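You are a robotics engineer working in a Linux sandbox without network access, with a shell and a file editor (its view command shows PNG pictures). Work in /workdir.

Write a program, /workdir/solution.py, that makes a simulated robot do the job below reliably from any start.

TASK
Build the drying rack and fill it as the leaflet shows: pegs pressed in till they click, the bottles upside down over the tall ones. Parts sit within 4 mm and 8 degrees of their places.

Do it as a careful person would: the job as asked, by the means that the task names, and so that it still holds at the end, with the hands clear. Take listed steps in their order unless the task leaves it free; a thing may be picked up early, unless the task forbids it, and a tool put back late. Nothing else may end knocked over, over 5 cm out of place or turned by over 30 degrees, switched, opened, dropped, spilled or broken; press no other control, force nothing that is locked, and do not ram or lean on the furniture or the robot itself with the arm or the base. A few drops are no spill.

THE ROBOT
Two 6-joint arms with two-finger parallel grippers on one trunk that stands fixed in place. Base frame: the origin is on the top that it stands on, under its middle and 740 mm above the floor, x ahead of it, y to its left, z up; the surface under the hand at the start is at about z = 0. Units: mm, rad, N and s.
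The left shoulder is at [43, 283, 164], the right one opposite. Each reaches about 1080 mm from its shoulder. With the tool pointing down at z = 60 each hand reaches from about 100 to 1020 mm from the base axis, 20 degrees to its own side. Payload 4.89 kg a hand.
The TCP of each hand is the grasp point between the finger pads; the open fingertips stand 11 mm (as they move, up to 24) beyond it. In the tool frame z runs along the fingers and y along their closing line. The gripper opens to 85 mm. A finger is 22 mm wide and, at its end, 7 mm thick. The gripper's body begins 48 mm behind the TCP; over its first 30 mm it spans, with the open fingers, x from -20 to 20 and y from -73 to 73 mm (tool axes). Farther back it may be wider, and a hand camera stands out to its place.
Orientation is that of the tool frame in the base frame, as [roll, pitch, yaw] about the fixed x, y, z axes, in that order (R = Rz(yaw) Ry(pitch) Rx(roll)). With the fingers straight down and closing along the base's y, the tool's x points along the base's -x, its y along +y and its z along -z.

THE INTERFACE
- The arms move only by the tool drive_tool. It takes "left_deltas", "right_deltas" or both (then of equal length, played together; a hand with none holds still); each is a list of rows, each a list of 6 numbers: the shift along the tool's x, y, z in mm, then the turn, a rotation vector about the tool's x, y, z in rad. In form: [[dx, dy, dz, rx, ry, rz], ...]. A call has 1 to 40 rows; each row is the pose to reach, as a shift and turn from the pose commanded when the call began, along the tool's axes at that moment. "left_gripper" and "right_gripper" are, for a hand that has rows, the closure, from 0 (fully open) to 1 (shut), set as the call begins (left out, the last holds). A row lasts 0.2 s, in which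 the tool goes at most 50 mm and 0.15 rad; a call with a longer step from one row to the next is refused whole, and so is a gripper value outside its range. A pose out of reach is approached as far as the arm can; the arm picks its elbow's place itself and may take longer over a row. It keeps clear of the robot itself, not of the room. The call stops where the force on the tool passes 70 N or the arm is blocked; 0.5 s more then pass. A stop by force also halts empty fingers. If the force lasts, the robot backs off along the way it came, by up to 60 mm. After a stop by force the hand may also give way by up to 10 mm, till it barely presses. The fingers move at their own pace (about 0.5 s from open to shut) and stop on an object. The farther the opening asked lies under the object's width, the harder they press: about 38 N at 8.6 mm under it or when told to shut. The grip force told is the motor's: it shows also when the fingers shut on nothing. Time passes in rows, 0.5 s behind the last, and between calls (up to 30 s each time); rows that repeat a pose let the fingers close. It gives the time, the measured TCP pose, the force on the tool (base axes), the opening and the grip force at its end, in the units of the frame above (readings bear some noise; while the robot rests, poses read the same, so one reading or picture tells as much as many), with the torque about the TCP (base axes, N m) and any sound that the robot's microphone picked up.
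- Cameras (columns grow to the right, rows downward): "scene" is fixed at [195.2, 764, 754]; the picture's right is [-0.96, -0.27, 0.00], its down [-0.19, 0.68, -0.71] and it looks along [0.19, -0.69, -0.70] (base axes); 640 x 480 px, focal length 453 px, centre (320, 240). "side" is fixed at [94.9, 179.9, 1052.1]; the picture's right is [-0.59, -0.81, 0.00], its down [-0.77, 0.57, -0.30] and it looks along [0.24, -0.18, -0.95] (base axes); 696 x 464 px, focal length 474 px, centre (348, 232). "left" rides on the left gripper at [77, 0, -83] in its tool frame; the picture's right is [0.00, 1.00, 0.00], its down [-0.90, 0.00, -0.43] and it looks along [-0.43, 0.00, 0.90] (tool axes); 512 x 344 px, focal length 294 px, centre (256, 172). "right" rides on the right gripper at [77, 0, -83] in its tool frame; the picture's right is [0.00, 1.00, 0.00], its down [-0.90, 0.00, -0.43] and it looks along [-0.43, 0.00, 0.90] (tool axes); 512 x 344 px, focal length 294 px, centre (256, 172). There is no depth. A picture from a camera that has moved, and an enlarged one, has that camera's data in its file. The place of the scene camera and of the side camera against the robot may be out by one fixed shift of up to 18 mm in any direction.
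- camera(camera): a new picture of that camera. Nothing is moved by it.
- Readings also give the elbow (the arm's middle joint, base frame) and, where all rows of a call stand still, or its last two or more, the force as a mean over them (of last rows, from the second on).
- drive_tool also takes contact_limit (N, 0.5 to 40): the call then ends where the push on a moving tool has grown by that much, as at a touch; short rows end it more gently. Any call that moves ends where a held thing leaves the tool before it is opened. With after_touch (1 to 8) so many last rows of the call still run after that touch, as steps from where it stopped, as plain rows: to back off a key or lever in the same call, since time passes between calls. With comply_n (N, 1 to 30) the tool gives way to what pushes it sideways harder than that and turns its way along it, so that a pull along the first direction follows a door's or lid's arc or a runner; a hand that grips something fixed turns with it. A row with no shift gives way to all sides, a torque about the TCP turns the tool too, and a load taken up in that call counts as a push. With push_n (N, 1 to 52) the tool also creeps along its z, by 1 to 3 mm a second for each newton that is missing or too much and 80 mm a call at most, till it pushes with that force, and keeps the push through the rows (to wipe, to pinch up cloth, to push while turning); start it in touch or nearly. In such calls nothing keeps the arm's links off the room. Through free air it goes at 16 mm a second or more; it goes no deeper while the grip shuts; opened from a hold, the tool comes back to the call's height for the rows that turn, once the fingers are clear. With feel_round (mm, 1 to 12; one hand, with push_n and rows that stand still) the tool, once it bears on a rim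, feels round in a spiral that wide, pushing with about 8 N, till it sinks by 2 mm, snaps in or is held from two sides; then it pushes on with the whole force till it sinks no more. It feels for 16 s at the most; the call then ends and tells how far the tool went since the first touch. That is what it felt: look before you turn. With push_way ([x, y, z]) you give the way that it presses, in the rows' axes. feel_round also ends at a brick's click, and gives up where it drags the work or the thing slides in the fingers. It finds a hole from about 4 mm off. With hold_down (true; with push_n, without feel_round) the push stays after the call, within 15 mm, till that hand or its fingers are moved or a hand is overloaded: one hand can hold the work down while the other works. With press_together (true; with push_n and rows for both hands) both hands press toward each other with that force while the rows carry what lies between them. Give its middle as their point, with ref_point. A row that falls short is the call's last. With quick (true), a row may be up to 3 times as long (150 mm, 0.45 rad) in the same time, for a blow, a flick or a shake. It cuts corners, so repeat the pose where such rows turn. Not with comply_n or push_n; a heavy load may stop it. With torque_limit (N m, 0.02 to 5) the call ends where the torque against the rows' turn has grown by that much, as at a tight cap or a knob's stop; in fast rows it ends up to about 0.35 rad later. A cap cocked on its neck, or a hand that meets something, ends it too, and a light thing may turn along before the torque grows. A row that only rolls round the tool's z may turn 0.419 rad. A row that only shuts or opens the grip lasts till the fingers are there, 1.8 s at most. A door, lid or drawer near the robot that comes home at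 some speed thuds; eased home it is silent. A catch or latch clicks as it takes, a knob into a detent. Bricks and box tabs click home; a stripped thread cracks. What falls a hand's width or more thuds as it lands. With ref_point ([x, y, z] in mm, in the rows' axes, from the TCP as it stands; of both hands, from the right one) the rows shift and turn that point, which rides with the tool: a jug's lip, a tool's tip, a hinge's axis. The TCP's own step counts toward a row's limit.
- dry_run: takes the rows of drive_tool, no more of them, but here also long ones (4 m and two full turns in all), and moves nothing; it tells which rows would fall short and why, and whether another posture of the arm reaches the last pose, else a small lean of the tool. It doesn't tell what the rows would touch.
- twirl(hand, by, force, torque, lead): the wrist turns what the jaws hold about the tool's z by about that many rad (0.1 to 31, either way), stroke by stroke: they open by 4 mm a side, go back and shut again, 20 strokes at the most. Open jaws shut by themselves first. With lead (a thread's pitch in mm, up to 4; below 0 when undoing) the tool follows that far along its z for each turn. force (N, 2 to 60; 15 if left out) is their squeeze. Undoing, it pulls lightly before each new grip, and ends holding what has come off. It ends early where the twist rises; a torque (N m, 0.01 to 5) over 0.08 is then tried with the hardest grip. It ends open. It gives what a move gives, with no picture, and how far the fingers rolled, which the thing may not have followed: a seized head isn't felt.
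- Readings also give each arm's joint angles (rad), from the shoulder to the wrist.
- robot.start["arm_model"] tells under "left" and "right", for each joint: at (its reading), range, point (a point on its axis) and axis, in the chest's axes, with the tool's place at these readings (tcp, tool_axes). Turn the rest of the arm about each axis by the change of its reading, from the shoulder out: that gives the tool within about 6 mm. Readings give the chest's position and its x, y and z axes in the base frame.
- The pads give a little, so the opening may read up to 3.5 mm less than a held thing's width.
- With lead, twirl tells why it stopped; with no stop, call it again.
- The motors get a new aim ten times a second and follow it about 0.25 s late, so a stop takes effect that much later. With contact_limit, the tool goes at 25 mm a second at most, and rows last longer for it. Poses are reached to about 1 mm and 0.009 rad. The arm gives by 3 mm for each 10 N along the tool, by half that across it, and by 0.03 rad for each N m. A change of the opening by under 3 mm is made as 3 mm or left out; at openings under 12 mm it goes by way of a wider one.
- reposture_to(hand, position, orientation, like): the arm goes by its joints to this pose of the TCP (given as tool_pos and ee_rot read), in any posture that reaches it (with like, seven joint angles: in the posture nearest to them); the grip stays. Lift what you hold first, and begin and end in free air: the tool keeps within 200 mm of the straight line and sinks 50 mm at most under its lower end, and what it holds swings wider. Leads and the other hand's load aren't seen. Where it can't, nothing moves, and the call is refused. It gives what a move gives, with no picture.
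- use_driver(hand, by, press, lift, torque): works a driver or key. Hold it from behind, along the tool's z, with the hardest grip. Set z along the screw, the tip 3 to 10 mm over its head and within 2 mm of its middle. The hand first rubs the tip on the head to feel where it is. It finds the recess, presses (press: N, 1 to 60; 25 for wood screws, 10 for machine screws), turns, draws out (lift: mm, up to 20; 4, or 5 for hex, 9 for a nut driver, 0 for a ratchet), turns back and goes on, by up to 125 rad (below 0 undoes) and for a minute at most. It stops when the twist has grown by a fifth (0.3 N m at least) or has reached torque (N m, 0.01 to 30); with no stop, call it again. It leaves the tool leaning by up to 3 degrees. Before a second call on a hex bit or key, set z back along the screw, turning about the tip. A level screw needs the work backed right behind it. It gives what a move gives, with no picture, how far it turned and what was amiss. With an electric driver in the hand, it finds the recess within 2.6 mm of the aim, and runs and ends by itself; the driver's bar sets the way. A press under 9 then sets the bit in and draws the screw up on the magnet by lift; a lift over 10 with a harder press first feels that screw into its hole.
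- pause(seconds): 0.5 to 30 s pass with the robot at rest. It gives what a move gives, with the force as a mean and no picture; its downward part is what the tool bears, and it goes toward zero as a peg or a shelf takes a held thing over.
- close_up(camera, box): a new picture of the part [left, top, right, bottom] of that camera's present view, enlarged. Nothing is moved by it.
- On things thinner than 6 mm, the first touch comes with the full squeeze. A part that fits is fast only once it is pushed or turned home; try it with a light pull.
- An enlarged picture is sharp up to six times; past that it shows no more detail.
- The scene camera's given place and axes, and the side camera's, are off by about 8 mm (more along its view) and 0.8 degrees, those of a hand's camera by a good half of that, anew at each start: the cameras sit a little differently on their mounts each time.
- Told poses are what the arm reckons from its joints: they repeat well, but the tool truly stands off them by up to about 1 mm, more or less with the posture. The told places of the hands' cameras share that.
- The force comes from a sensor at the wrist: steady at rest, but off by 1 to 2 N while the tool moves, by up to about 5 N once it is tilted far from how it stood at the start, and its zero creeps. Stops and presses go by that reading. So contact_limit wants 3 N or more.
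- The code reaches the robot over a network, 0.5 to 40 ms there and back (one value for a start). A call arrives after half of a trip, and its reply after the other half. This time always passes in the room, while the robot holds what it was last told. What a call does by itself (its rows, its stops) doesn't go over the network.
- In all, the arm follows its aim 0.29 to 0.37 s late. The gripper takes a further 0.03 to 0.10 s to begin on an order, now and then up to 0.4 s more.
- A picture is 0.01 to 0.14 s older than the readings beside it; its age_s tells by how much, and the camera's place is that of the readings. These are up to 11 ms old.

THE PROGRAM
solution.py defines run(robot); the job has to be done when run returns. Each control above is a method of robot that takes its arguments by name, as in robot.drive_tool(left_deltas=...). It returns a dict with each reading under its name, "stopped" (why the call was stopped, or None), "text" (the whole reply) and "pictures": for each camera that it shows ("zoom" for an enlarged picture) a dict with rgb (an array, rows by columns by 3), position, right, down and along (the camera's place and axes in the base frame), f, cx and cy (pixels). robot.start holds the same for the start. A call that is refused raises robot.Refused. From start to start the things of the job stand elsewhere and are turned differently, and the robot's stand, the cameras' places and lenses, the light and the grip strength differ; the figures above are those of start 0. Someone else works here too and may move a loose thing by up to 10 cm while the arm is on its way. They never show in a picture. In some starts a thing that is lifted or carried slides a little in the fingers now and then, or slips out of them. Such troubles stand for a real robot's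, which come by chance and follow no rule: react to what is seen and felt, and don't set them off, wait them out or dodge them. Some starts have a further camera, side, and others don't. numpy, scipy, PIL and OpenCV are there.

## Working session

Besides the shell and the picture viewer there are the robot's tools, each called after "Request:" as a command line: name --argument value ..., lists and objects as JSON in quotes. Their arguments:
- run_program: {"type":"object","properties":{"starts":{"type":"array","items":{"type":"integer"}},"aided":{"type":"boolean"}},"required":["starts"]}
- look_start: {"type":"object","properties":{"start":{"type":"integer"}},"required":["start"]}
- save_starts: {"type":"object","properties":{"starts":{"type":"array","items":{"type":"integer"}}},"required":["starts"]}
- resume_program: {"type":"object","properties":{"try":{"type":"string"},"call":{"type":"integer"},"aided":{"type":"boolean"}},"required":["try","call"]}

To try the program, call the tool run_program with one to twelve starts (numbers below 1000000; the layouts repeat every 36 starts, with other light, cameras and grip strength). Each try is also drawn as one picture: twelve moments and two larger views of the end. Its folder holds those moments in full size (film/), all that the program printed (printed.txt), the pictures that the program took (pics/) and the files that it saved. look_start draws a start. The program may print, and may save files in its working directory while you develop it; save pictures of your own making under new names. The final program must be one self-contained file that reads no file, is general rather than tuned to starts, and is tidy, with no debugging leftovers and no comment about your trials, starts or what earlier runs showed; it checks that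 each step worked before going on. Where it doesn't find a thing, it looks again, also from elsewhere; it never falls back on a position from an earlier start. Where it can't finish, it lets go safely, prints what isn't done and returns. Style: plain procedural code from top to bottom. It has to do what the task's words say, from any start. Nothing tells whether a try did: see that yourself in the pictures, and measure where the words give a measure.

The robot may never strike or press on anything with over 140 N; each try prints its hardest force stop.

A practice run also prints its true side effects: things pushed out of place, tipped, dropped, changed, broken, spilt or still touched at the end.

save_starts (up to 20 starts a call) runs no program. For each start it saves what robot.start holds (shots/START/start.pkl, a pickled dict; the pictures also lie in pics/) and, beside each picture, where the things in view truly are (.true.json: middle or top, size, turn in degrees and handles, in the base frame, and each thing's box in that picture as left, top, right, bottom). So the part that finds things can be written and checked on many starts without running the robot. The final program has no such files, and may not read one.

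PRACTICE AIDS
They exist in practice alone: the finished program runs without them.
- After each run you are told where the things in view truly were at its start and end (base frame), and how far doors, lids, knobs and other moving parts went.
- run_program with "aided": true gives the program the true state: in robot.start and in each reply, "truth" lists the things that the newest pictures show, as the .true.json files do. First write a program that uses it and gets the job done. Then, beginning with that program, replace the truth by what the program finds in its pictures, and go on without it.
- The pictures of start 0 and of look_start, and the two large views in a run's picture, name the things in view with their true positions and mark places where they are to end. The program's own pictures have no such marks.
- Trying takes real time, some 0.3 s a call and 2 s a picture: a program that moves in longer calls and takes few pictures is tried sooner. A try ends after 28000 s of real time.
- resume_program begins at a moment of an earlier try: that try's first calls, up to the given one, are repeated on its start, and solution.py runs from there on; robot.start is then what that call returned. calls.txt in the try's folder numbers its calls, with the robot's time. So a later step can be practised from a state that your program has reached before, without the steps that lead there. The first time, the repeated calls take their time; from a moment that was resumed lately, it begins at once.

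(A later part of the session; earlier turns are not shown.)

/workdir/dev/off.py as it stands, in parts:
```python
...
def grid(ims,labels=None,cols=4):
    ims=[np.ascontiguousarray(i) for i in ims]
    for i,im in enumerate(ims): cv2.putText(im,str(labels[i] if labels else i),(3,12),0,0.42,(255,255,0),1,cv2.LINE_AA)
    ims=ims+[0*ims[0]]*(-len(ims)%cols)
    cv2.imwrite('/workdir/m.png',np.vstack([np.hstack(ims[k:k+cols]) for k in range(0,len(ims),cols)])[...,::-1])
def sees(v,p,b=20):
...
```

```bash
cd /workdir && sed -n 135,525p dev/p1_geometry.py
```

```text
LIMB_RADII = np.array([60.0, 61.0, 52.0, 59.0, 42.0, 42.0, 42.0, 41.0])
LIMB_BERTHS = np.array([2.0, 2.0, 15.0, 22.0, 22.0, 22.0, 22.0, 22.0])
SHOULDER_BERTH = 18.0
FULL_GAP = 85.0
FAR = 130.0
PARKED = [np.array([pan, -0.35, 1.85, 1.5, 1.57, 0.0]) for pan in (-0.35, -1.3, -2.5, -2.85)]

# Nearer to the axis of its shoulder than this, the wrist could lead the arm over into another posture.
LEAST_REACH = 155.0

# How far the tool drifts away from its shoulder for each newton that it pushes down with.
DRIFT = 0.075

# The state of the job, set up by run:
#   robot, now, load      the robot, its latest readings, and what each hand holds
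#   things, fixtures      the things that have been seen, with their poses, and the fixed solids round them
#   board, overview       the pose of the board, and the first views of it
#   lost, fallen          where a part was last lost, and the kinds of parts that may have fallen
#   tried, balks          the ways tried at the present step, and how often its part would not go in
#   clicked, troubled     whether the present peg has clicked, and whether the last step went wrong
#   offsets               how far the joints of each arm truly stand from their readings
#   calibrated, correction, balance, focal      what is known of each hand camera
job = {}


class Trouble(Exception):
    """A step has not worked out; it may be tried again."""


class Impasse(Exception):
    """The job cannot go on."""


# ---------------------------------------------------------------- poses

def unit(v):
    return np.asarray(v, float) / np.linalg.norm(v, axis=-1, keepdims=True)


def frame(place, z=Z, x=X):
    """The pose at a place with this z axis, its x axis as near to x as can be."""
    z = unit(z)
    y = np.cross(z, x)
    y = unit(y if np.linalg.norm(y) > 1e-6 else np.cross(z, np.roll(x, 1)))
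    pose = np.eye(4)
    pose[:3] = np.column_stack([np.cross(y, z), y, z, place])
    return pose


def turn(vector, place=(0, 0, 0)):
    """The pose of a rotation vector and a place; also of many at once."""
    rotation = Rotation.from_rotvec(vector).as_matrix()
    pose = np.zeros(rotation.shape[:-2] + (4, 4))
    pose[..., :3, :3], pose[..., :3, 3], pose[..., 3, 3] = rotation, place, 1
    return pose


def shifted(pose, by):
    pose = np.array(pose)
    pose[..., :3, 3] += by
    return pose


def apply(pose, points):
    return np.asarray(points, float) @ np.swapaxes(pose[..., :3, :3], -1, -2) + pose[..., None, :3, 3]


def steps(start, ends):
    """The shifts and rotation vectors from one pose to others, along its own axes."""
    relative = np.linalg.inv(start) @ ends
    return relative[..., :3, 3], Rotation.from_matrix(relative[..., :3, :3]).as_rotvec()


def angle(a, b):
    return np.degrees(np.arccos(np.clip(np.dot(unit(a), unit(b)), -1, 1)))


def straight(start, end, step=45.0):
    """Poses on the straight way to the end pose."""
    shift, rotation = steps(start, end)
    count = int(max(np.linalg.norm(shift) / step, np.linalg.norm(rotation) / 0.14)) + 1
    shares = np.linspace(0, 1, count + 1)[1:, None]
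    return start @ turn(shares * rotation, shares * shift)


# ---------------------------------------------------------------- kinematics

def mirror(hand):
    return np.array([1.0, -1.0 if hand == "left" else 1.0, 1.0, 1.0])


def forward(hand, joints):
    """The tool pose, and the two ends of each limb from the base to the gripper."""
    q = [np.asarray(joints, float)[..., i, None] for i in range(6)]
    out, side = np.cos(q[0]) * X + np.sin(q[0]) * Y, np.cos(q[0]) * Y - np.sin(q[0]) * X
    shoulder = SHOULDER + 0 * out
    elbow = shoulder + UPPER_ARM * (np.sin(q[1]) * out + np.cos(q[1]) * Z)
    wrist = elbow + FOREARM * (np.sin(q[1] + q[2]) * out + np.cos(q[1] + q[2]) * Z)
    pitch = q[1] + q[2] - q[3]
    link = np.cos(pitch) * out - np.sin(pitch) * Z
    z = np.cos(q[4]) * side - np.sin(q[4]) * (np.cos(pitch) * Z + np.sin(pitch) * out)
    x = -np.cos(q[5]) * link - np.sin(q[5]) * np.cross(z, link)
    knee = wrist + SIDE_STEP * side
    hub = knee + WRIST * link
    pose = np.zeros(z.shape[:-1] + (4, 4))
    pose[..., :3, :], pose[..., 3, 3] = np.stack([x, np.cross(z, x), z, hub + TOOL * z], -1), 1
    limbs = [(shoulder - 160 * Z, shoulder + 8 * Z), (shoulder, shoulder + 150 * side),
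             (shoulder + 138 * side, elbow + 138 * side), (elbow + 150 * side, elbow + 20 * side),
             (elbow + 7 * side, wrist + 7 * side), (wrist - 12 * side, knee), (knee - 18 * link, hub),
             (hub - 18 * z, hub + 110 * z)]
    flip = mirror(hand)
    return pose * np.outer(flip, flip), np.stack([np.stack(ends, -2) for ends in limbs], -3) * flip[:3]


def inverse(hand, pose):
    """The joint angles for a tool pose with the elbow up; not a number where it is out of reach."""
    pose = pose * np.outer(mirror(hand), mirror(hand))
    x, z = pose[..., :3, 0], pose[..., :3, 2]
    hub = pose[..., :3, 3] - TOOL * z - SHOULDER
    with np.errstate(invalid="ignore"):
        pan = np.arctan2(hub[..., 1], hub[..., 0]) - np.arcsin(SIDE_STEP / np.hypot(hub[..., 0], hub[..., 1]))
        out = np.cos(pan)[..., None] * X + np.sin(pan)[..., None] * Y
        pitch = np.arctan2(-(z * out).sum(-1), -z[..., 2])
        link = np.cos(pitch)[..., None] * out - np.sin(pitch)[..., None] * Z
        wrist = hub - WRIST * link
        ahead, up = (wrist * out).sum(-1), wrist[..., 2]
        elbow = np.arccos((ahead ** 2 + up ** 2 - UPPER_ARM ** 2 - FOREARM ** 2) / (2 * UPPER_ARM * FOREARM))
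        lift = np.arctan2(ahead, up) - np.arctan2(FOREARM * np.sin(elbow), UPPER_ARM + FOREARM * np.cos(elbow))
        bend = (lift + elbow - pitch + 1.3) % (2 * np.pi) - 1.3
        swing = np.arccos((z * np.cross(Z, out)).sum(-1))
        roll = np.arctan2(-(x * np.cross(z, link)).sum(-1), -(x * link).sum(-1))
    return np.stack([pan, lift, elbow, bend, swing, roll], -1)


def in_range(joints, margin=0.0):
    return ((joints > JOINT_LOW + margin) & (joints < JOINT_HIGH - margin)).all(-1)


def stray(hand, joints):
    """The shift and turn from the told pose of a hand to its true one, in this posture."""
    return forward(hand, joints)[0] @ np.linalg.inv(forward(hand, joints - job["offsets"][hand])[0])


def posture(hand):
    return np.delete(job["now"][hand + "_joint angles"], 2) + job["offsets"][hand]


def tool(hand):
    rotation = Rotation.from_euler("xyz", job["now"][hand + "_ee_rot"])
    return stray(hand, posture(hand)) @ turn(rotation.as_rotvec(), job["now"][hand + "_tool_pos"])


def force_on(hand):
    return np.array(job["now"][hand + "_contact_force"])


def gap(hand):
    return job["now"][hand + "_finger_gap"]


def fingertip(opening):
    """How far the fingertips stand beyond the TCP at this opening."""
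    return np.sqrt(57.5 ** 2 - (opening / 2 - 5.7) ** 2) - 33.3


# ---------------------------------------------------------------- room for the arms

def box(pose, spans, skin=0.0):
    """A solid as one row: middle, axes, half sizes, whether it is round, and the thickness of its skin."""
    spans = np.array(spans, float)
    return np.r_[apply(pose, [spans.mean(1)])[0], pose[:3, :3].T.ravel(), np.diff(spans)[:, 0] / 2, 0, skin]


def cylinder(start, end, radius, skin=0.0):
    start, end = np.asarray(start, float), np.asarray(end, float)
    axes = frame(start, end - start)[:3, :3]
    return np.r_[(start + end) / 2, axes.T.ravel(), radius, radius, np.linalg.norm(end - start) / 2, 1, skin]


CAMERA = frame((77, 0, -83), (-0.4302, 0, 0.9028), Y)
DRAWN_BACK = turn(np.zeros((4, 3)), np.outer([0, -20, -45, -70], Z))
MAST = [cylinder((0, 0, 97), (-170, 0, 870), 0, 20), cylinder((-170, 0, 800), (-170, 0, 930), 0, 70)]
MAST_FOOT = [cylinder((0, 0, 0), (0, 0, 70), 48, 6), box(np.eye(4), ((-105, 68), (-20, 20), (75, 105)), 6)]
FEET = MAST_FOOT + [cylinder((SHOULDER[0], y, low), (SHOULDER[0], y, high), radius, 10)
                    for y in (SHOULDER[1], -SHOULDER[1]) for low, high, radius in ((0, 100, 73), (39, 85, 95))]


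def distances(points, solids):
    """The signed distance from each point to the nearest of the solids."""
    solids = np.array(solids).reshape(-1, 17)
    if points.size > 30000:
        return np.concatenate([distances(some, solids) for some in np.array_split(points, points.size // 15000)])
    low, high = points.reshape(-1, 3).min(0, initial=np.inf), points.reshape(-1, 3).max(0, initial=-np.inf)
    reach = (np.abs(solids[:, 3:12].reshape(-1, 3, 3)) * solids[:, 12:15, None]).sum(1) + solids[:, 16:] + FAR
    solids = solids[((solids[:, :3] + reach > low) & (solids[:, :3] - reach < high)).all(1)].astype(np.float32)
    if not len(solids):
        return np.full(points.shape[:-1], FAR)
    points = points.astype(np.float32)
    a, b, c = [np.abs(points @ solids[:, i:i + 3].T - (solids[:, :3] * solids[:, i:i + 3]).sum(1)) for i in (3, 6, 9)]
    is_round = solids[:, 15] > 0
    a = np.where(is_round, np.sqrt(a * a + b * b), a) - solids[:, 12]
    b = np.where(is_round, np.float32(-1e3), b - solids[:, 13])
    c = c - solids[:, 14]
    outside = np.sqrt(np.maximum(a, 0) ** 2 + np.maximum(b, 0) ** 2 + np.maximum(c, 0) ** 2)
    return (outside + np.minimum(np.maximum(np.maximum(a, b), c), 0) - solids[:, 16]).min(-1)


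def finger_boxes(opening):
    """The spans of the two pads and of the plates behind them, in the tool frame."""
    half, tip = opening / 2, fingertip(opening)
    return [((-width, width), sorted((side * (half + near), side * (half + far))), (tip - 40, tip - short))
            for side in (1, -1) for width, near, far, short in ((11, 0, 7.5, 0), (7.5, 7.5, 13, 4.5))]


@functools.lru_cache(64)
def hand_balls(opening):
    """Balls (x, y, z, radius) that cover the gripper and its camera, in the tool frame, without the fingers."""
    half, tip, shut = opening / 2, fingertip(opening), 1 - opening / FULL_GAP
    joint, crank = np.array([half + 24, tip - 52]), np.array([62 - 7 * shut, -87 + 24 * shut])
    knuckle, root = np.array([half + 8, tip - 47]), np.array([13, -77])
    balls = [(80, 0, -98, 22), (52, 0, -115, 10), (-42, 0, -92, 20), (-42, 0, -108, 20), (0, 0, -118, 40)]
    for side in (1, -1):
        balls += [(0, side * 14, -70, 22), (0, side * 28, -85, 20), (0, side * (half + 15), tip - 50, 13)]
        balls += [(x, side * y, z, 9) for x in (-6, 6) for y, z in np.linspace(joint, crank, 4)]
        balls += [(x, side * y, z, 7) for x in (-11, 11) for y, z in np.linspace(knuckle, root, 3, endpoint=False)]
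    return np.array(balls, float)


@functools.lru_cache(64)
def finger_points(opening):
    """Points along the edges and faces of the fingers, as balls without a radius."""
    points = []
    for across, thick, along in finger_boxes(opening):
        points += itertools.product(np.linspace(*across, 5), thick, [along[1]], [0])
        points += itertools.product(np.linspace(*across, 3), thick, along[1] - np.array([5, 12, 22, 34]), [0])
    return np.array(points)


def part_balls(thing):
    """Balls that cover a part, in its own frame."""
    if thing["kind"] == "deck":
        return np.array([(x, y, 0, 14) for x in np.linspace(-62, 62, 5) for y in np.linspace(-102, 102, 8)])
    length, radius = LENGTH[thing["kind"]], RADIUS[thing["kind"]]
    end = max(length / 2 - 0.6 * radius, 0)
    return np.array([(0, 0, z, 1.1 * radius) for z in np.linspace(-end, end, int(length / radius) + 1)])


def part_solids(thing):
    pose = thing["pose"]
    if thing["kind"] == "deck":
        studs = [(x, y, 8.0) for x, y in YELLOW_SOCKETS + GREEN_SOCKETS] + [HOLDER_SEAT + (21.0,)]
        return ([box(pose, [(-h, h) for h in DECK_HALF] + [(-DECK_THICKNESS, 0)]),
                 box(pose, TAB)]
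                + [cylinder(*apply(pose, [(x, y, 0), (x, y, SOCKET_HEIGHT)]), r) for x, y, r in studs])
    if thing["kind"] == "tray":
        x, y = TRAY_HALF
        walls = [((-x, x), sorted((s * y, s * (y - 3)))) for s in (1, -1)]
        walls += [(sorted((s * x, s * (x - 3))), (-y, y)) for s in (1, -1)]
        return [box(pose, wall + ((6, TRAY_RIM),)) for wall in walls] + [box(pose, ((-x, x), (-y, y), (6, 12)))]
    if thing["kind"] == "leaflet":
        return [box(pose, [(-h - 3, h + 3) for h in BLOCKS["leaflet"][0]] + [(-130, 2)])]
    half = LENGTH[thing["kind"]] / 2
    return [cylinder(*apply(pose, [(0, 0, -half), (0, 0, half)]), RADIUS[thing["kind"]])]


def room_solids(but=None):
    """All that stands on the table, and the furniture. What is on the deck has left the table with it."""
    things = [thing for thing in job["things"] if thing is not but and ("seat" not in thing or known("deck"))]
    return job["fixtures"] + [solid for thing in things for solid in part_solids(thing)]


def gripper_solids(pose, opening):
    balls = hand_balls(opening)
    solids = [np.r_[middle, np.eye(3).ravel(), 0, 0, 0, 0, radius]
              for middle, radius in zip(apply(pose, balls[:, :3]), balls[:, 3])]
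    return solids + [box(pose, spans) for spans in finger_boxes(opening)]


def limb_distances(points, ends):
    """The distance of points to the middle line of a limb, for many postures at once."""
    along = (ends[:, 1] - ends[:, 0])[:, None]
    offset = points - ends[:, :1]
    share = np.clip((offset * along).sum(-1) / (along * along).sum(-1), 0, 1)
    return np.linalg.norm(offset - share[..., None] * along, axis=-1)


def arm_balls(hand, joints, opening, load=None):
    """Balls that cover an arm in many postures: their middles and radii, the limb of each, and the limbs' ends."""
    pose, limbs = forward(hand, np.atleast_2d(joints))
    counts = (0, 3, 9, 3, 10, 4, 4, 4)
    groups = [hand_balls(opening), finger_points(opening)]
    if load is not None:
        balls = part_balls(load)
        groups.append(np.column_stack([apply(load["grip"], balls[:, :3]), balls[:, 3]]))
    middles = [np.linspace(limbs[:, i, 0], limbs[:, i, 1], count, axis=1) for i, count in enumerate(counts)]
    middles += [apply(pose, balls[:, :3]) for balls in groups]
    radii = np.concatenate([np.repeat(LIMB_RADII, counts)] + [balls[:, 3] for balls in groups])
    limb = np.repeat(np.arange(len(middles)), [m.shape[1] for m in middles])
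    return np.concatenate(middles, 1), radii, limb, limbs


def leeway(hand, joints, opening, room, other=None, load=None, travelling=False):
    """By how many mm each posture keeps its safe distances; below zero where it does not.

    The columns are for the room, the arm itself, the two groups of solids of the other arm, and the height.
    A travelling arm keeps wide of everything, and high enough to pass over any part, wherever that may be put.
    """
    points, radii, limb, limbs = arm_balls(hand, joints, opening, load)
    margin = np.where(limb < 8, 10.0, np.where(limb == 8, 4.0, 0.8)) + 8.0 * travelling
    margin[limb == 1], margin[limb == 2] = SHOULDER_BERTH, 3.0
    free = np.full((len(points), 5), 100.0)
    free[:, 0] = (distances(points, room) - radii - margin).min(1)
    free[:, 1] = (distances(points[:, limb > 3], FEET) - radii[limb > 3] - 0.8).min(1)
    free[:, 1] = np.minimum(free[:, 1], np.linalg.norm(limbs[:, 6, 1, :2] - limbs[:, 0, 0, :2], axis=1) - LEAST_REACH)
    for own, first, safe in ((0, 4, 22), (1, 4, 24), (2, 5, 40), (4, 8, 20)):
        far = limb >= first
        apart = limb_distances(points[:, far], limbs[:, own]) - radii[far] - LIMB_RADII[own] - safe
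        free[:, 1] = np.minimum(free[:, 1], apart.min(1))
    if other is not None:
        free[:, 2] = (distances(points, other[0]) - radii - 22).min(1)
        free[:, 3] = (distances(points, other[1]) - radii - np.where(limb < 8, 22, margin)).min(1)
    if travelling:
        free[:, 4] = (points[..., 2] - radii)[:, limb > 3].min(1) - ABOVE_THINGS
    return free


def other_arm(hand, joints=None, opening=None):
    """The solids of the camera mast and the other arm; and those of them that a gripper may come nearer to."""
    other = OTHER[hand]
    pose, limbs = forward(other, posture(other) if joints is None else joints)
    gripper, load = gripper_solids(pose, opening or gap(other)), job["load"][other]
    if load is not None and opening is None:
        gripper += part_solids({"kind": load["kind"], "pose": pose @ load["grip"]})
    arm = [cylinder(*ends, 0, radius) for ends, radius in zip(limbs, LIMB_RADII + LIMB_BERTHS)]
    return MAST + arm, MAST_FOOT + gripper


def effort(start, joints):
    """About how many seconds it takes from one posture to others."""
    return np.linalg.norm((joints - start) * np.array([2.4, 2.0, 1.6, 1.4, 1.4, 1.3]), axis=-1)


def way_is_free(start, end, check):
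    count = int(np.linalg.norm((end - start) * JOINT_LEVERS) / 18) + 2
    way = np.linspace(start, end, count)[1:]
    return all(check(way[first::4]).all() for first in (2, 0, 1, 3) if len(way) > first)


def find_way(hand, goal, opening, patience):
    """Postures that lead an arm to the goal through free room, by two growing trees where need be; or None.

    An arm that is hemmed in where it starts may use up a growing part of its safe distances there.
    """
    start, room, other = posture(hand), room_solids(), other_arm(hand)

    def free_by(joints):
        return leeway(hand, joints, opening, room, other, job["load"][hand], travelling=True)

    ends = np.array([start, goal])
    slack = np.minimum(free_by(ends), 0) - 1

    def check(joints):
        away = np.linalg.norm((joints - ends[:, None]) * JOINT_LEVERS, axis=-1)[..., None]
        needed = slack[:, None] + np.maximum(away - 60, 0) * np.array([0.1, 0.03, 0.05, 0.1, 0.25])
        return (free_by(joints) >= np.minimum(needed.min(0), 0)).all(1)

    if way_is_free(start, goal, check):
        return [start, goal]
    random = job["random"]
    trees = [[(start, [start])], [(goal, [goal])]]
    for attempt in range(patience):
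        growing, facing = trees[attempt % 2], trees[1 - attempt % 2]
        stride = 1.5 if attempt < 25 else random.uniform(0.3, 1.2) ** 2
        slack[0] -= (0.01, 0, 0.03, 0.01, 0.1)
        aim = start + random.random() * (goal - start) + random.normal(size=6) * min(0.25 + attempt / 150, 1.0)
        node, way = min(growing, key=lambda entry: effort(entry[0], aim))
        aim = np.clip(node + (aim - node) * min(1, stride / effort(node, aim)), JOINT_LOW + 0.15, JOINT_HIGH - 0.1)
        if not (check(aim[None])[0] and way_is_free(node, aim, check)):
            continue
        growing.append((aim, way + [aim]))
        node, rest = min(facing, key=lambda entry: effort(entry[0], aim))
        if way_is_free(aim, node, check):
            way = (way + [aim] + rest[::-1])[::-1 if attempt % 2 else 1]
            short = [0]
            while short[-1] < len(way) - 1:
                short.append(next(i for i in range(len(way) - 1, short[-1], -1)
                                  if i == short[-1] + 1 or way_is_free(way[short[-1]], way[i], check)))
            return [way[i] for i in short]
    return None
```

Request:
run_program --starts '[900012,903623,907210,910811,914413,918014]'

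```text
start 900012: the program ran to its end; ended at 1389 s after 950 calls; force stops 0; side effects: none; picture: runs/062_start900012/film.png
truly, at the start (base frame, mm): white peg deck middle [410.0, 350.0, 24.0], turned -90.0 degrees; small blue bottle middle [470.0, 101.0, 62.0], turned 175.0 degrees; small blue bottle middle [437.0, -174.0, 62.0], turned -135.0 degrees; small blue bottle middle [468.0, -301.0, 62.0], turned 173.0 degrees; black collar middle [298.0, 346.0, 15.0], turned -96.0 degrees; orange seal middle [315.0, -100.0, 17.0], turned -90.0 degrees; black collar middle [275.0, 276.0, 15.0], turned 100.0 degrees; orange seal middle [315.0, -175.0, 17.0], turned -90.0 degrees; teal brush holder middle [255.0, -275.0, 37.0], turned -104.0 degrees; pink neck brush middle [382.0, -255.0, 70.0], turned -90.0 degrees; tall green peg middle [230.0, -90.0, 51.0], turned -90.0 degrees; tall green peg middle [230.0, -145.0, 51.0], turned -90.0 degrees; tall green peg middle [230.0, -200.0, 51.0], turned -90.0 degrees; short yellow peg middle [163.0, 388.0, 6.0], turned -3.0 degrees; short yellow peg middle [263.0, 464.0, 12.0], turned -51.0 degrees; short yellow peg middle [195.0, 353.0, 12.0], turned 130.0 degrees
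truly, at the end (base frame, mm): white peg deck middle [318.0, 83.0, 36.0], turned -90.0 degrees; small blue bottle middle [359.0, 168.0, 79.0], turned -56.0 degrees; small blue bottle middle [357.0, 108.0, 79.0], turned 179.0 degrees; small blue bottle middle [357.0, 50.0, 79.0], turned -143.0 degrees; black collar middle [276.0, 110.0, 32.0], turned -111.0 degrees; orange seal middle [276.0, 56.0, 26.0], turned -60.0 degrees; black collar middle [276.0, 164.0, 32.0], turned 99.0 degrees; orange seal middle [276.0, 2.0, 26.0], turned -60.0 degrees; teal brush holder middle [357.0, -2.0, 54.0], turned -73.0 degrees; pink neck brush middle [357.0, -1.0, 91.0], turned -45.0 degrees; tall green peg middle [358.0, 167.0, 67.0], turned -76.0 degrees; tall green peg middle [358.0, 109.0, 67.0], turned -75.0 degrees; tall green peg middle [358.0, 51.0, 67.0], turned -76.0 degrees; short yellow peg middle [275.0, 2.0, 48.0], turned 70.0 degrees; short yellow peg middle [276.0, 110.0, 48.0], turned 101.0 degrees; short yellow peg middle [276.0, 56.0, 48.0], turned -133.0 degrees
Trouble: the yellow peg is no longer where it was.
The rack is built and filled.

start 903623: the program ran to its end; ended at 1270 s after 940 calls; force stops 0; side effects: none; picture: runs/062_start903623/film.png
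truly, at the start (base frame, mm): white peg deck middle [410.0, 400.0, 24.0], turned -90.0 degrees; small blue bottle middle [414.0, -53.0, 62.0], turned 29.0 degrees; small blue bottle middle [399.0, -150.0, 62.0], turned 24.0 degrees; small blue bottle middle [478.0, -230.0, 62.0], turned -52.0 degrees; black collar middle [220.0, 380.0, 15.0], turned 79.0 degrees; orange seal middle [315.0, -50.0, 17.0], turned -90.0 degrees; black collar middle [219.0, 294.0, 15.0], turned 100.0 degrees; orange seal middle [315.0, -125.0, 17.0], turned -90.0 degrees; teal brush holder middle [277.0, -239.0, 37.0], turned -21.0 degrees; pink neck brush middle [382.0, -205.0, 70.0], turned -90.0 degrees; tall green peg middle [230.0, -40.0, 51.0], turned -90.0 degrees; tall green peg middle [230.0, -95.0, 51.0], turned -90.0 degrees; tall green peg middle [230.0, -150.0, 51.0], turned -90.0 degrees; short yellow peg middle [172.0, 558.0, 6.0], turned -70.0 degrees; short yellow peg middle [277.0, 429.0, 12.0], turned 126.0 degrees; short yellow peg middle [299.0, 507.0, 12.0], turned 120.0 degrees
truly, at the end (base frame, mm): white peg deck middle [317.0, 133.0, 36.0], turned -90.0 degrees; small blue bottle middle [358.0, 217.0, 79.0], turned 150.0 degrees; small blue bottle middle [358.0, 159.0, 79.0], turned 153.0 degrees; small blue bottle middle [359.0, 100.0, 79.0], turned -138.0 degrees; black collar middle [275.0, 160.0, 32.0], turned 80.0 degrees; orange seal middle [275.0, 105.0, 26.0], turned -120.0 degrees; black collar middle [275.0, 214.0, 32.0], turned 85.0 degrees; orange seal middle [275.0, 53.0, 26.0], turned -60.0 degrees; teal brush holder middle [357.0, 47.0, 54.0], turned 9.0 degrees; pink neck brush middle [357.0, 48.0, 91.0], turned -60.0 degrees; tall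 green peg middle [358.0, 217.0, 67.0], turned -91.0 degrees; tall green peg middle [358.0, 159.0, 67.0], turned -75.0 degrees; tall green peg middle [357.0, 101.0, 67.0], turned -76.0 degrees; short yellow peg middle [276.0, 214.0, 48.0], turned 26.0 degrees; short yellow peg middle [276.0, 160.0, 48.0], turned 19.0 degrees; short yellow peg middle [275.0, 52.0, 48.0], turned 81.0 degrees
The rack is built and filled.

start 907210: the program ran to its end; ended at 1267 s after 927 calls; force stops 0; side effects: none; picture: runs/062_start907210/film.png
truly, at the start (base frame, mm): white peg deck middle [410.0, 150.0, 24.0], turned -90.0 degrees; small blue bottle middle [481.0, -141.0, 62.0], turned 6.0 degrees; small blue bottle middle [332.0, -590.0, 21.0], turned -5.0 degrees; small blue bottle middle [460.0, -509.0, 62.0], turned 150.0 degrees; black collar middle [165.0, 187.0, 9.0], turned 122.0 degrees; orange seal middle [315.0, -300.0, 17.0], turned -90.0 degrees; black collar middle [287.0, 110.0, 15.0], turned -90.0 degrees; orange seal middle [315.0, -375.0, 17.0], turned -90.0 degrees; teal brush holder middle [276.0, -434.0, 37.0], turned -80.0 degrees; pink neck brush middle [382.0, -455.0, 70.0], turned -90.0 degrees; tall green peg middle [230.0, -290.0, 51.0], turned -90.0 degrees; tall green peg middle [230.0, -345.0, 51.0], turned -90.0 degrees; tall green peg middle [230.0, -400.0, 51.0], turned -90.0 degrees; short yellow peg middle [241.0, 220.0, 12.0], turned -85.0 degrees; short yellow peg middle [300.0, 174.0, 12.0], turned -61.0 degrees; short yellow peg middle [168.0, 265.0, 6.0], turned 86.0 degrees
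truly, at the end (base frame, mm): white peg deck middle [323.0, -120.0, 36.0], turned -90.0 degrees; small blue bottle middle [363.0, -36.0, 79.0], turned 69.0 degrees; small blue bottle middle [363.0, -153.0, 79.0], turned -134.0 degrees; small blue bottle middle [363.0, -95.0, 79.0], turned -9.0 degrees; black collar middle [280.0, -93.0, 32.0], turned 60.0 degrees; orange seal middle [281.0, -148.0, 26.0], turned -45.0 degrees; black collar middle [280.0, -39.0, 32.0], turned -105.0 degrees; orange seal middle [281.0, -202.0, 26.0], turned 0.0 degrees; teal brush holder middle [363.0, -206.0, 54.0], turned -65.0 degrees; pink neck brush middle [363.0, -206.0, 91.0], turned -15.0 degrees; tall green peg middle [363.0, -36.0, 67.0], turned -90.0 degrees; tall green peg middle [363.0, -95.0, 67.0], turned -102.0 degrees; tall green peg middle [363.0, -152.0, 67.0], turned -105.0 degrees; short yellow peg middle [281.0, -202.0, 48.0], turned 70.0 degrees; short yellow peg middle [281.0, -39.0, 48.0], turned 147.0 degrees; short yellow peg middle [281.0, -93.0, 48.0], turned -8.0 degrees
Trouble: the bottle has slid in the right hand.
The rack is built and filled.

start 910811: the program ran to its end; ended at 1254 s after 933 calls; force stops 0; side effects: none; picture: runs/062_start910811/film.png
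truly, at the start (base frame, mm): white peg deck middle [410.0, 250.0, 24.0], turned -90.0 degrees; small blue bottle middle [390.0, -201.0, 62.0], turned 174.0 degrees; small blue bottle middle [405.0, -490.0, 21.0], turned -173.0 degrees; small blue bottle middle [440.0, -399.0, 62.0], turned -49.0 degrees; black collar middle [179.0, 305.0, 12.0], turned 164.0 degrees; orange seal middle [315.0, -200.0, 17.0], turned -90.0 degrees; black collar middle [274.0, 138.0, 15.0], turned -44.0 degrees; orange seal middle [315.0, -275.0, 17.0], turned -90.0 degrees; teal brush holder middle [295.0, -367.0, 37.0], turned -76.0 degrees; pink neck brush middle [382.0, -355.0, 70.0], turned -90.0 degrees; tall green peg middle [230.0, -190.0, 51.0], turned -90.0 degrees; tall green peg middle [230.0, -245.0, 51.0], turned -90.0 degrees; tall green peg middle [230.0, -300.0, 51.0], turned -90.0 degrees; short yellow peg middle [203.0, 259.0, 12.0], turned -110.0 degrees; short yellow peg middle [289.0, 254.0, 12.0], turned -174.0 degrees; short yellow peg middle [166.0, 256.0, 6.0], turned -71.0 degrees
truly, at the end (base frame, mm): white peg deck middle [319.0, -21.0, 36.0], turned -90.0 degrees; small blue bottle middle [358.0, 63.0, 79.0], turned -55.0 degrees; small blue bottle middle [359.0, -52.0, 79.0], turned 119.0 degrees; small blue bottle middle [358.0, 7.0, 79.0], turned 65.0 degrees; black collar middle [277.0, 7.0, 32.0], turned 134.0 degrees; orange seal middle [277.0, -47.0, 26.0], turned -60.0 degrees; black collar middle [277.0, 61.0, 32.0], turned -59.0 degrees; orange seal middle [277.0, -101.0, 26.0], turned -46.0 degrees; teal brush holder middle [358.0, -106.0, 54.0], turned -77.0 degrees; pink neck brush middle [360.0, -106.0, 91.0], turned -30.0 degrees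; tall green peg middle [360.0, 63.0, 67.0], turned -77.0 degrees; tall green peg middle [359.0, 5.0, 67.0], turned -61.0 degrees; tall green peg middle [359.0, -53.0, 67.0], turned -76.0 degrees; short yellow peg middle [277.0, -48.0, 48.0], turned -24.0 degrees; short yellow peg middle [278.0, 60.0, 48.0], turned 10.0 degrees; short yellow peg middle [277.0, -102.0, 48.0], turned -105.0 degrees
Trouble: the yellow peg was not clearly seen in the left hand.
Trouble: the yellow peg has slid in the right hand.
Trouble: the holder is no longer where it was.
The rack is built and filled.

start 914413: the program ran to its end; ended at 1278 s after 932 calls; force stops 0; side effects: none; picture: runs/062_start914413/film.png
truly, at the start (base frame, mm): white peg deck middle [410.0, 350.0, 24.0], turned -90.0 degrees; small blue bottle middle [460.0, 22.0, 62.0], turned 88.0 degrees; small blue bottle middle [438.0, -162.0, 62.0], turned 163.0 degrees; small blue bottle middle [575.0, -262.0, 21.0], turned -88.0 degrees; black collar middle [291.0, 343.0, 15.0], turned 75.0 degrees; orange seal middle [315.0, -100.0, 17.0], turned -90.0 degrees; black collar middle [208.0, 222.0, 15.0], turned -96.0 degrees; orange seal middle [315.0, -175.0, 17.0], turned -90.0 degrees; teal brush holder middle [105.0, -284.0, 31.0], turned 141.0 degrees; pink neck brush middle [382.0, -255.0, 70.0], turned -90.0 degrees; tall green peg middle [230.0, -90.0, 51.0], turned -90.0 degrees; tall green peg middle [230.0, -145.0, 51.0], turned -90.0 degrees; tall green peg middle [230.0, -200.0, 51.0], turned -90.0 degrees; short yellow peg middle [253.0, 428.0, 12.0], turned -40.0 degrees; short yellow peg middle [161.0, 371.0, 6.0], turned 57.0 degrees; short yellow peg middle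 [281.0, 408.0, 12.0], turned 96.0 degrees
truly, at the end (base frame, mm): white peg deck middle [322.0, 81.0, 36.0], turned -90.0 degrees; small blue bottle middle [362.0, 166.0, 79.0], turned 47.0 degrees; small blue bottle middle [362.0, 107.0, 79.0], turned 5.0 degrees; small blue bottle middle [364.0, 47.0, 79.0], turned 167.0 degrees; black collar middle [281.0, 109.0, 32.0], turned 59.0 degrees; orange seal middle [281.0, 55.0, 26.0], turned -45.0 degrees; black collar middle [281.0, 162.0, 32.0], turned -96.0 degrees; orange seal middle [280.0, 1.0, 26.0], turned -45.0 degrees; teal brush holder middle [362.0, -3.0, 54.0], turned 173.0 degrees; pink neck brush middle [360.0, -4.0, 91.0], turned -45.0 degrees; tall green peg middle [363.0, 165.0, 67.0], turned -76.0 degrees; tall green peg middle [362.0, 107.0, 67.0], turned -75.0 degrees; tall green peg middle [362.0, 49.0, 67.0], turned -75.0 degrees; short yellow peg middle [280.0, 54.0, 48.0], turned -71.0 degrees; short yellow peg middle [280.0, 0.0, 48.0], turned -76.0 degrees; short yellow peg middle [281.0, 108.0, 48.0], turned 54.0 degrees
Trouble: the yellow peg has slid in the left hand.
Trouble: the yellow peg has slid in the left hand.
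The rack is built and filled.

start 918014: the program ran to its end; ended at 1252 s after 925 calls; force stops 0; side effects: none; picture: runs/062_start918014/film.png
truly, at the start (base frame, mm): white peg deck middle [410.0, 250.0, 24.0], turned -90.0 degrees; small blue bottle middle [489.0, -210.0, 62.0], turned 92.0 degrees; small blue bottle middle [460.0, -275.0, 62.0], turned -90.0 degrees; small blue bottle middle [499.0, -484.0, 21.0], turned -176.0 degrees; black collar middle [179.0, 365.0, 12.0], turned -58.0 degrees; orange seal middle [315.0, -200.0, 17.0], turned -90.0 degrees; black collar middle [190.0, 112.0, 14.0], turned -129.0 degrees; orange seal middle [315.0, -275.0, 17.0], turned -90.0 degrees; teal brush holder middle [298.0, -414.0, 37.0], turned -50.0 degrees; pink neck brush middle [382.0, -355.0, 70.0], turned -90.0 degrees; tall green peg middle [230.0, -190.0, 51.0], turned -90.0 degrees; tall green peg middle [230.0, -245.0, 51.0], turned -90.0 degrees; tall green peg middle [230.0, -300.0, 51.0], turned -90.0 degrees; short yellow peg middle [256.0, 317.0, 12.0], turned -103.0 degrees; short yellow peg middle [291.0, 275.0, 12.0], turned 19.0 degrees; short yellow peg middle [197.0, 235.0, 12.0], turned -139.0 degrees
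truly, at the end (base frame, mm): white peg deck middle [316.0, -22.0, 36.0], turned -90.0 degrees; small blue bottle middle [357.0, 62.0, 79.0], turned 45.0 degrees; small blue bottle middle [356.0, 5.0, 79.0], turned -75.0 degrees; small blue bottle middle [357.0, -55.0, 79.0], turned 87.0 degrees; black collar middle [274.0, 7.0, 32.0], turned 81.0 degrees; orange seal middle [274.0, -48.0, 26.0], turned -59.0 degrees; black collar middle [273.0, 60.0, 32.0], turned -159.0 degrees; orange seal middle [274.0, -102.0, 26.0], turned 0.0 degrees; teal brush holder middle [355.0, -106.0, 54.0], turned 10.0 degrees; pink neck brush middle [355.0, -107.0, 91.0], turned -30.0 degrees; tall green peg middle [356.0, 62.0, 67.0], turned -76.0 degrees; tall green peg middle [356.0, 4.0, 67.0], turned -60.0 degrees; tall green peg middle [356.0, -54.0, 67.0], turned -60.0 degrees; short yellow peg middle [274.0, -103.0, 48.0], turned -20.0 degrees; short yellow peg middle [274.0, -49.0, 48.0], turned 27.0 degrees; short yellow peg middle [274.0, 5.0, 48.0], turned -78.0 degrees
Trouble: the holder is no longer where it was.
The rack is built and filled.
```

```bash
cd /workdir && cat > /tmp/last.py <<'E'
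import sys,glob,json,cv2,numpy as np
tiles=[]
for d in sorted(glob.glob(f'/workdir/runs/{sys.argv[1]}_*')):
    fs=sorted(glob.glob(d+'/pics/*.png'),key=lambda f:int(f.split('/')[-1].split('_')[0]))
    im=cv2.imread(fs[-1]); h,w=im.shape[:2]
    im=cv2.resize(im[int(h*.05):int(h*.85),int(w*.2):int(w*.8)],(520,466),interpolation=cv2.INTER_AREA)
    cv2.putText(im,d.split('start')[-1],(5,20),0,0.7,(0,0,255),2); tiles.append(im)
cv2.imwrite('/workdir/m.png',np.vstack([np.hstack(tiles[i:i+3]) for i in (0,3)]))
E
python3 /tmp/last.py 062
```

```text
(no output)
```

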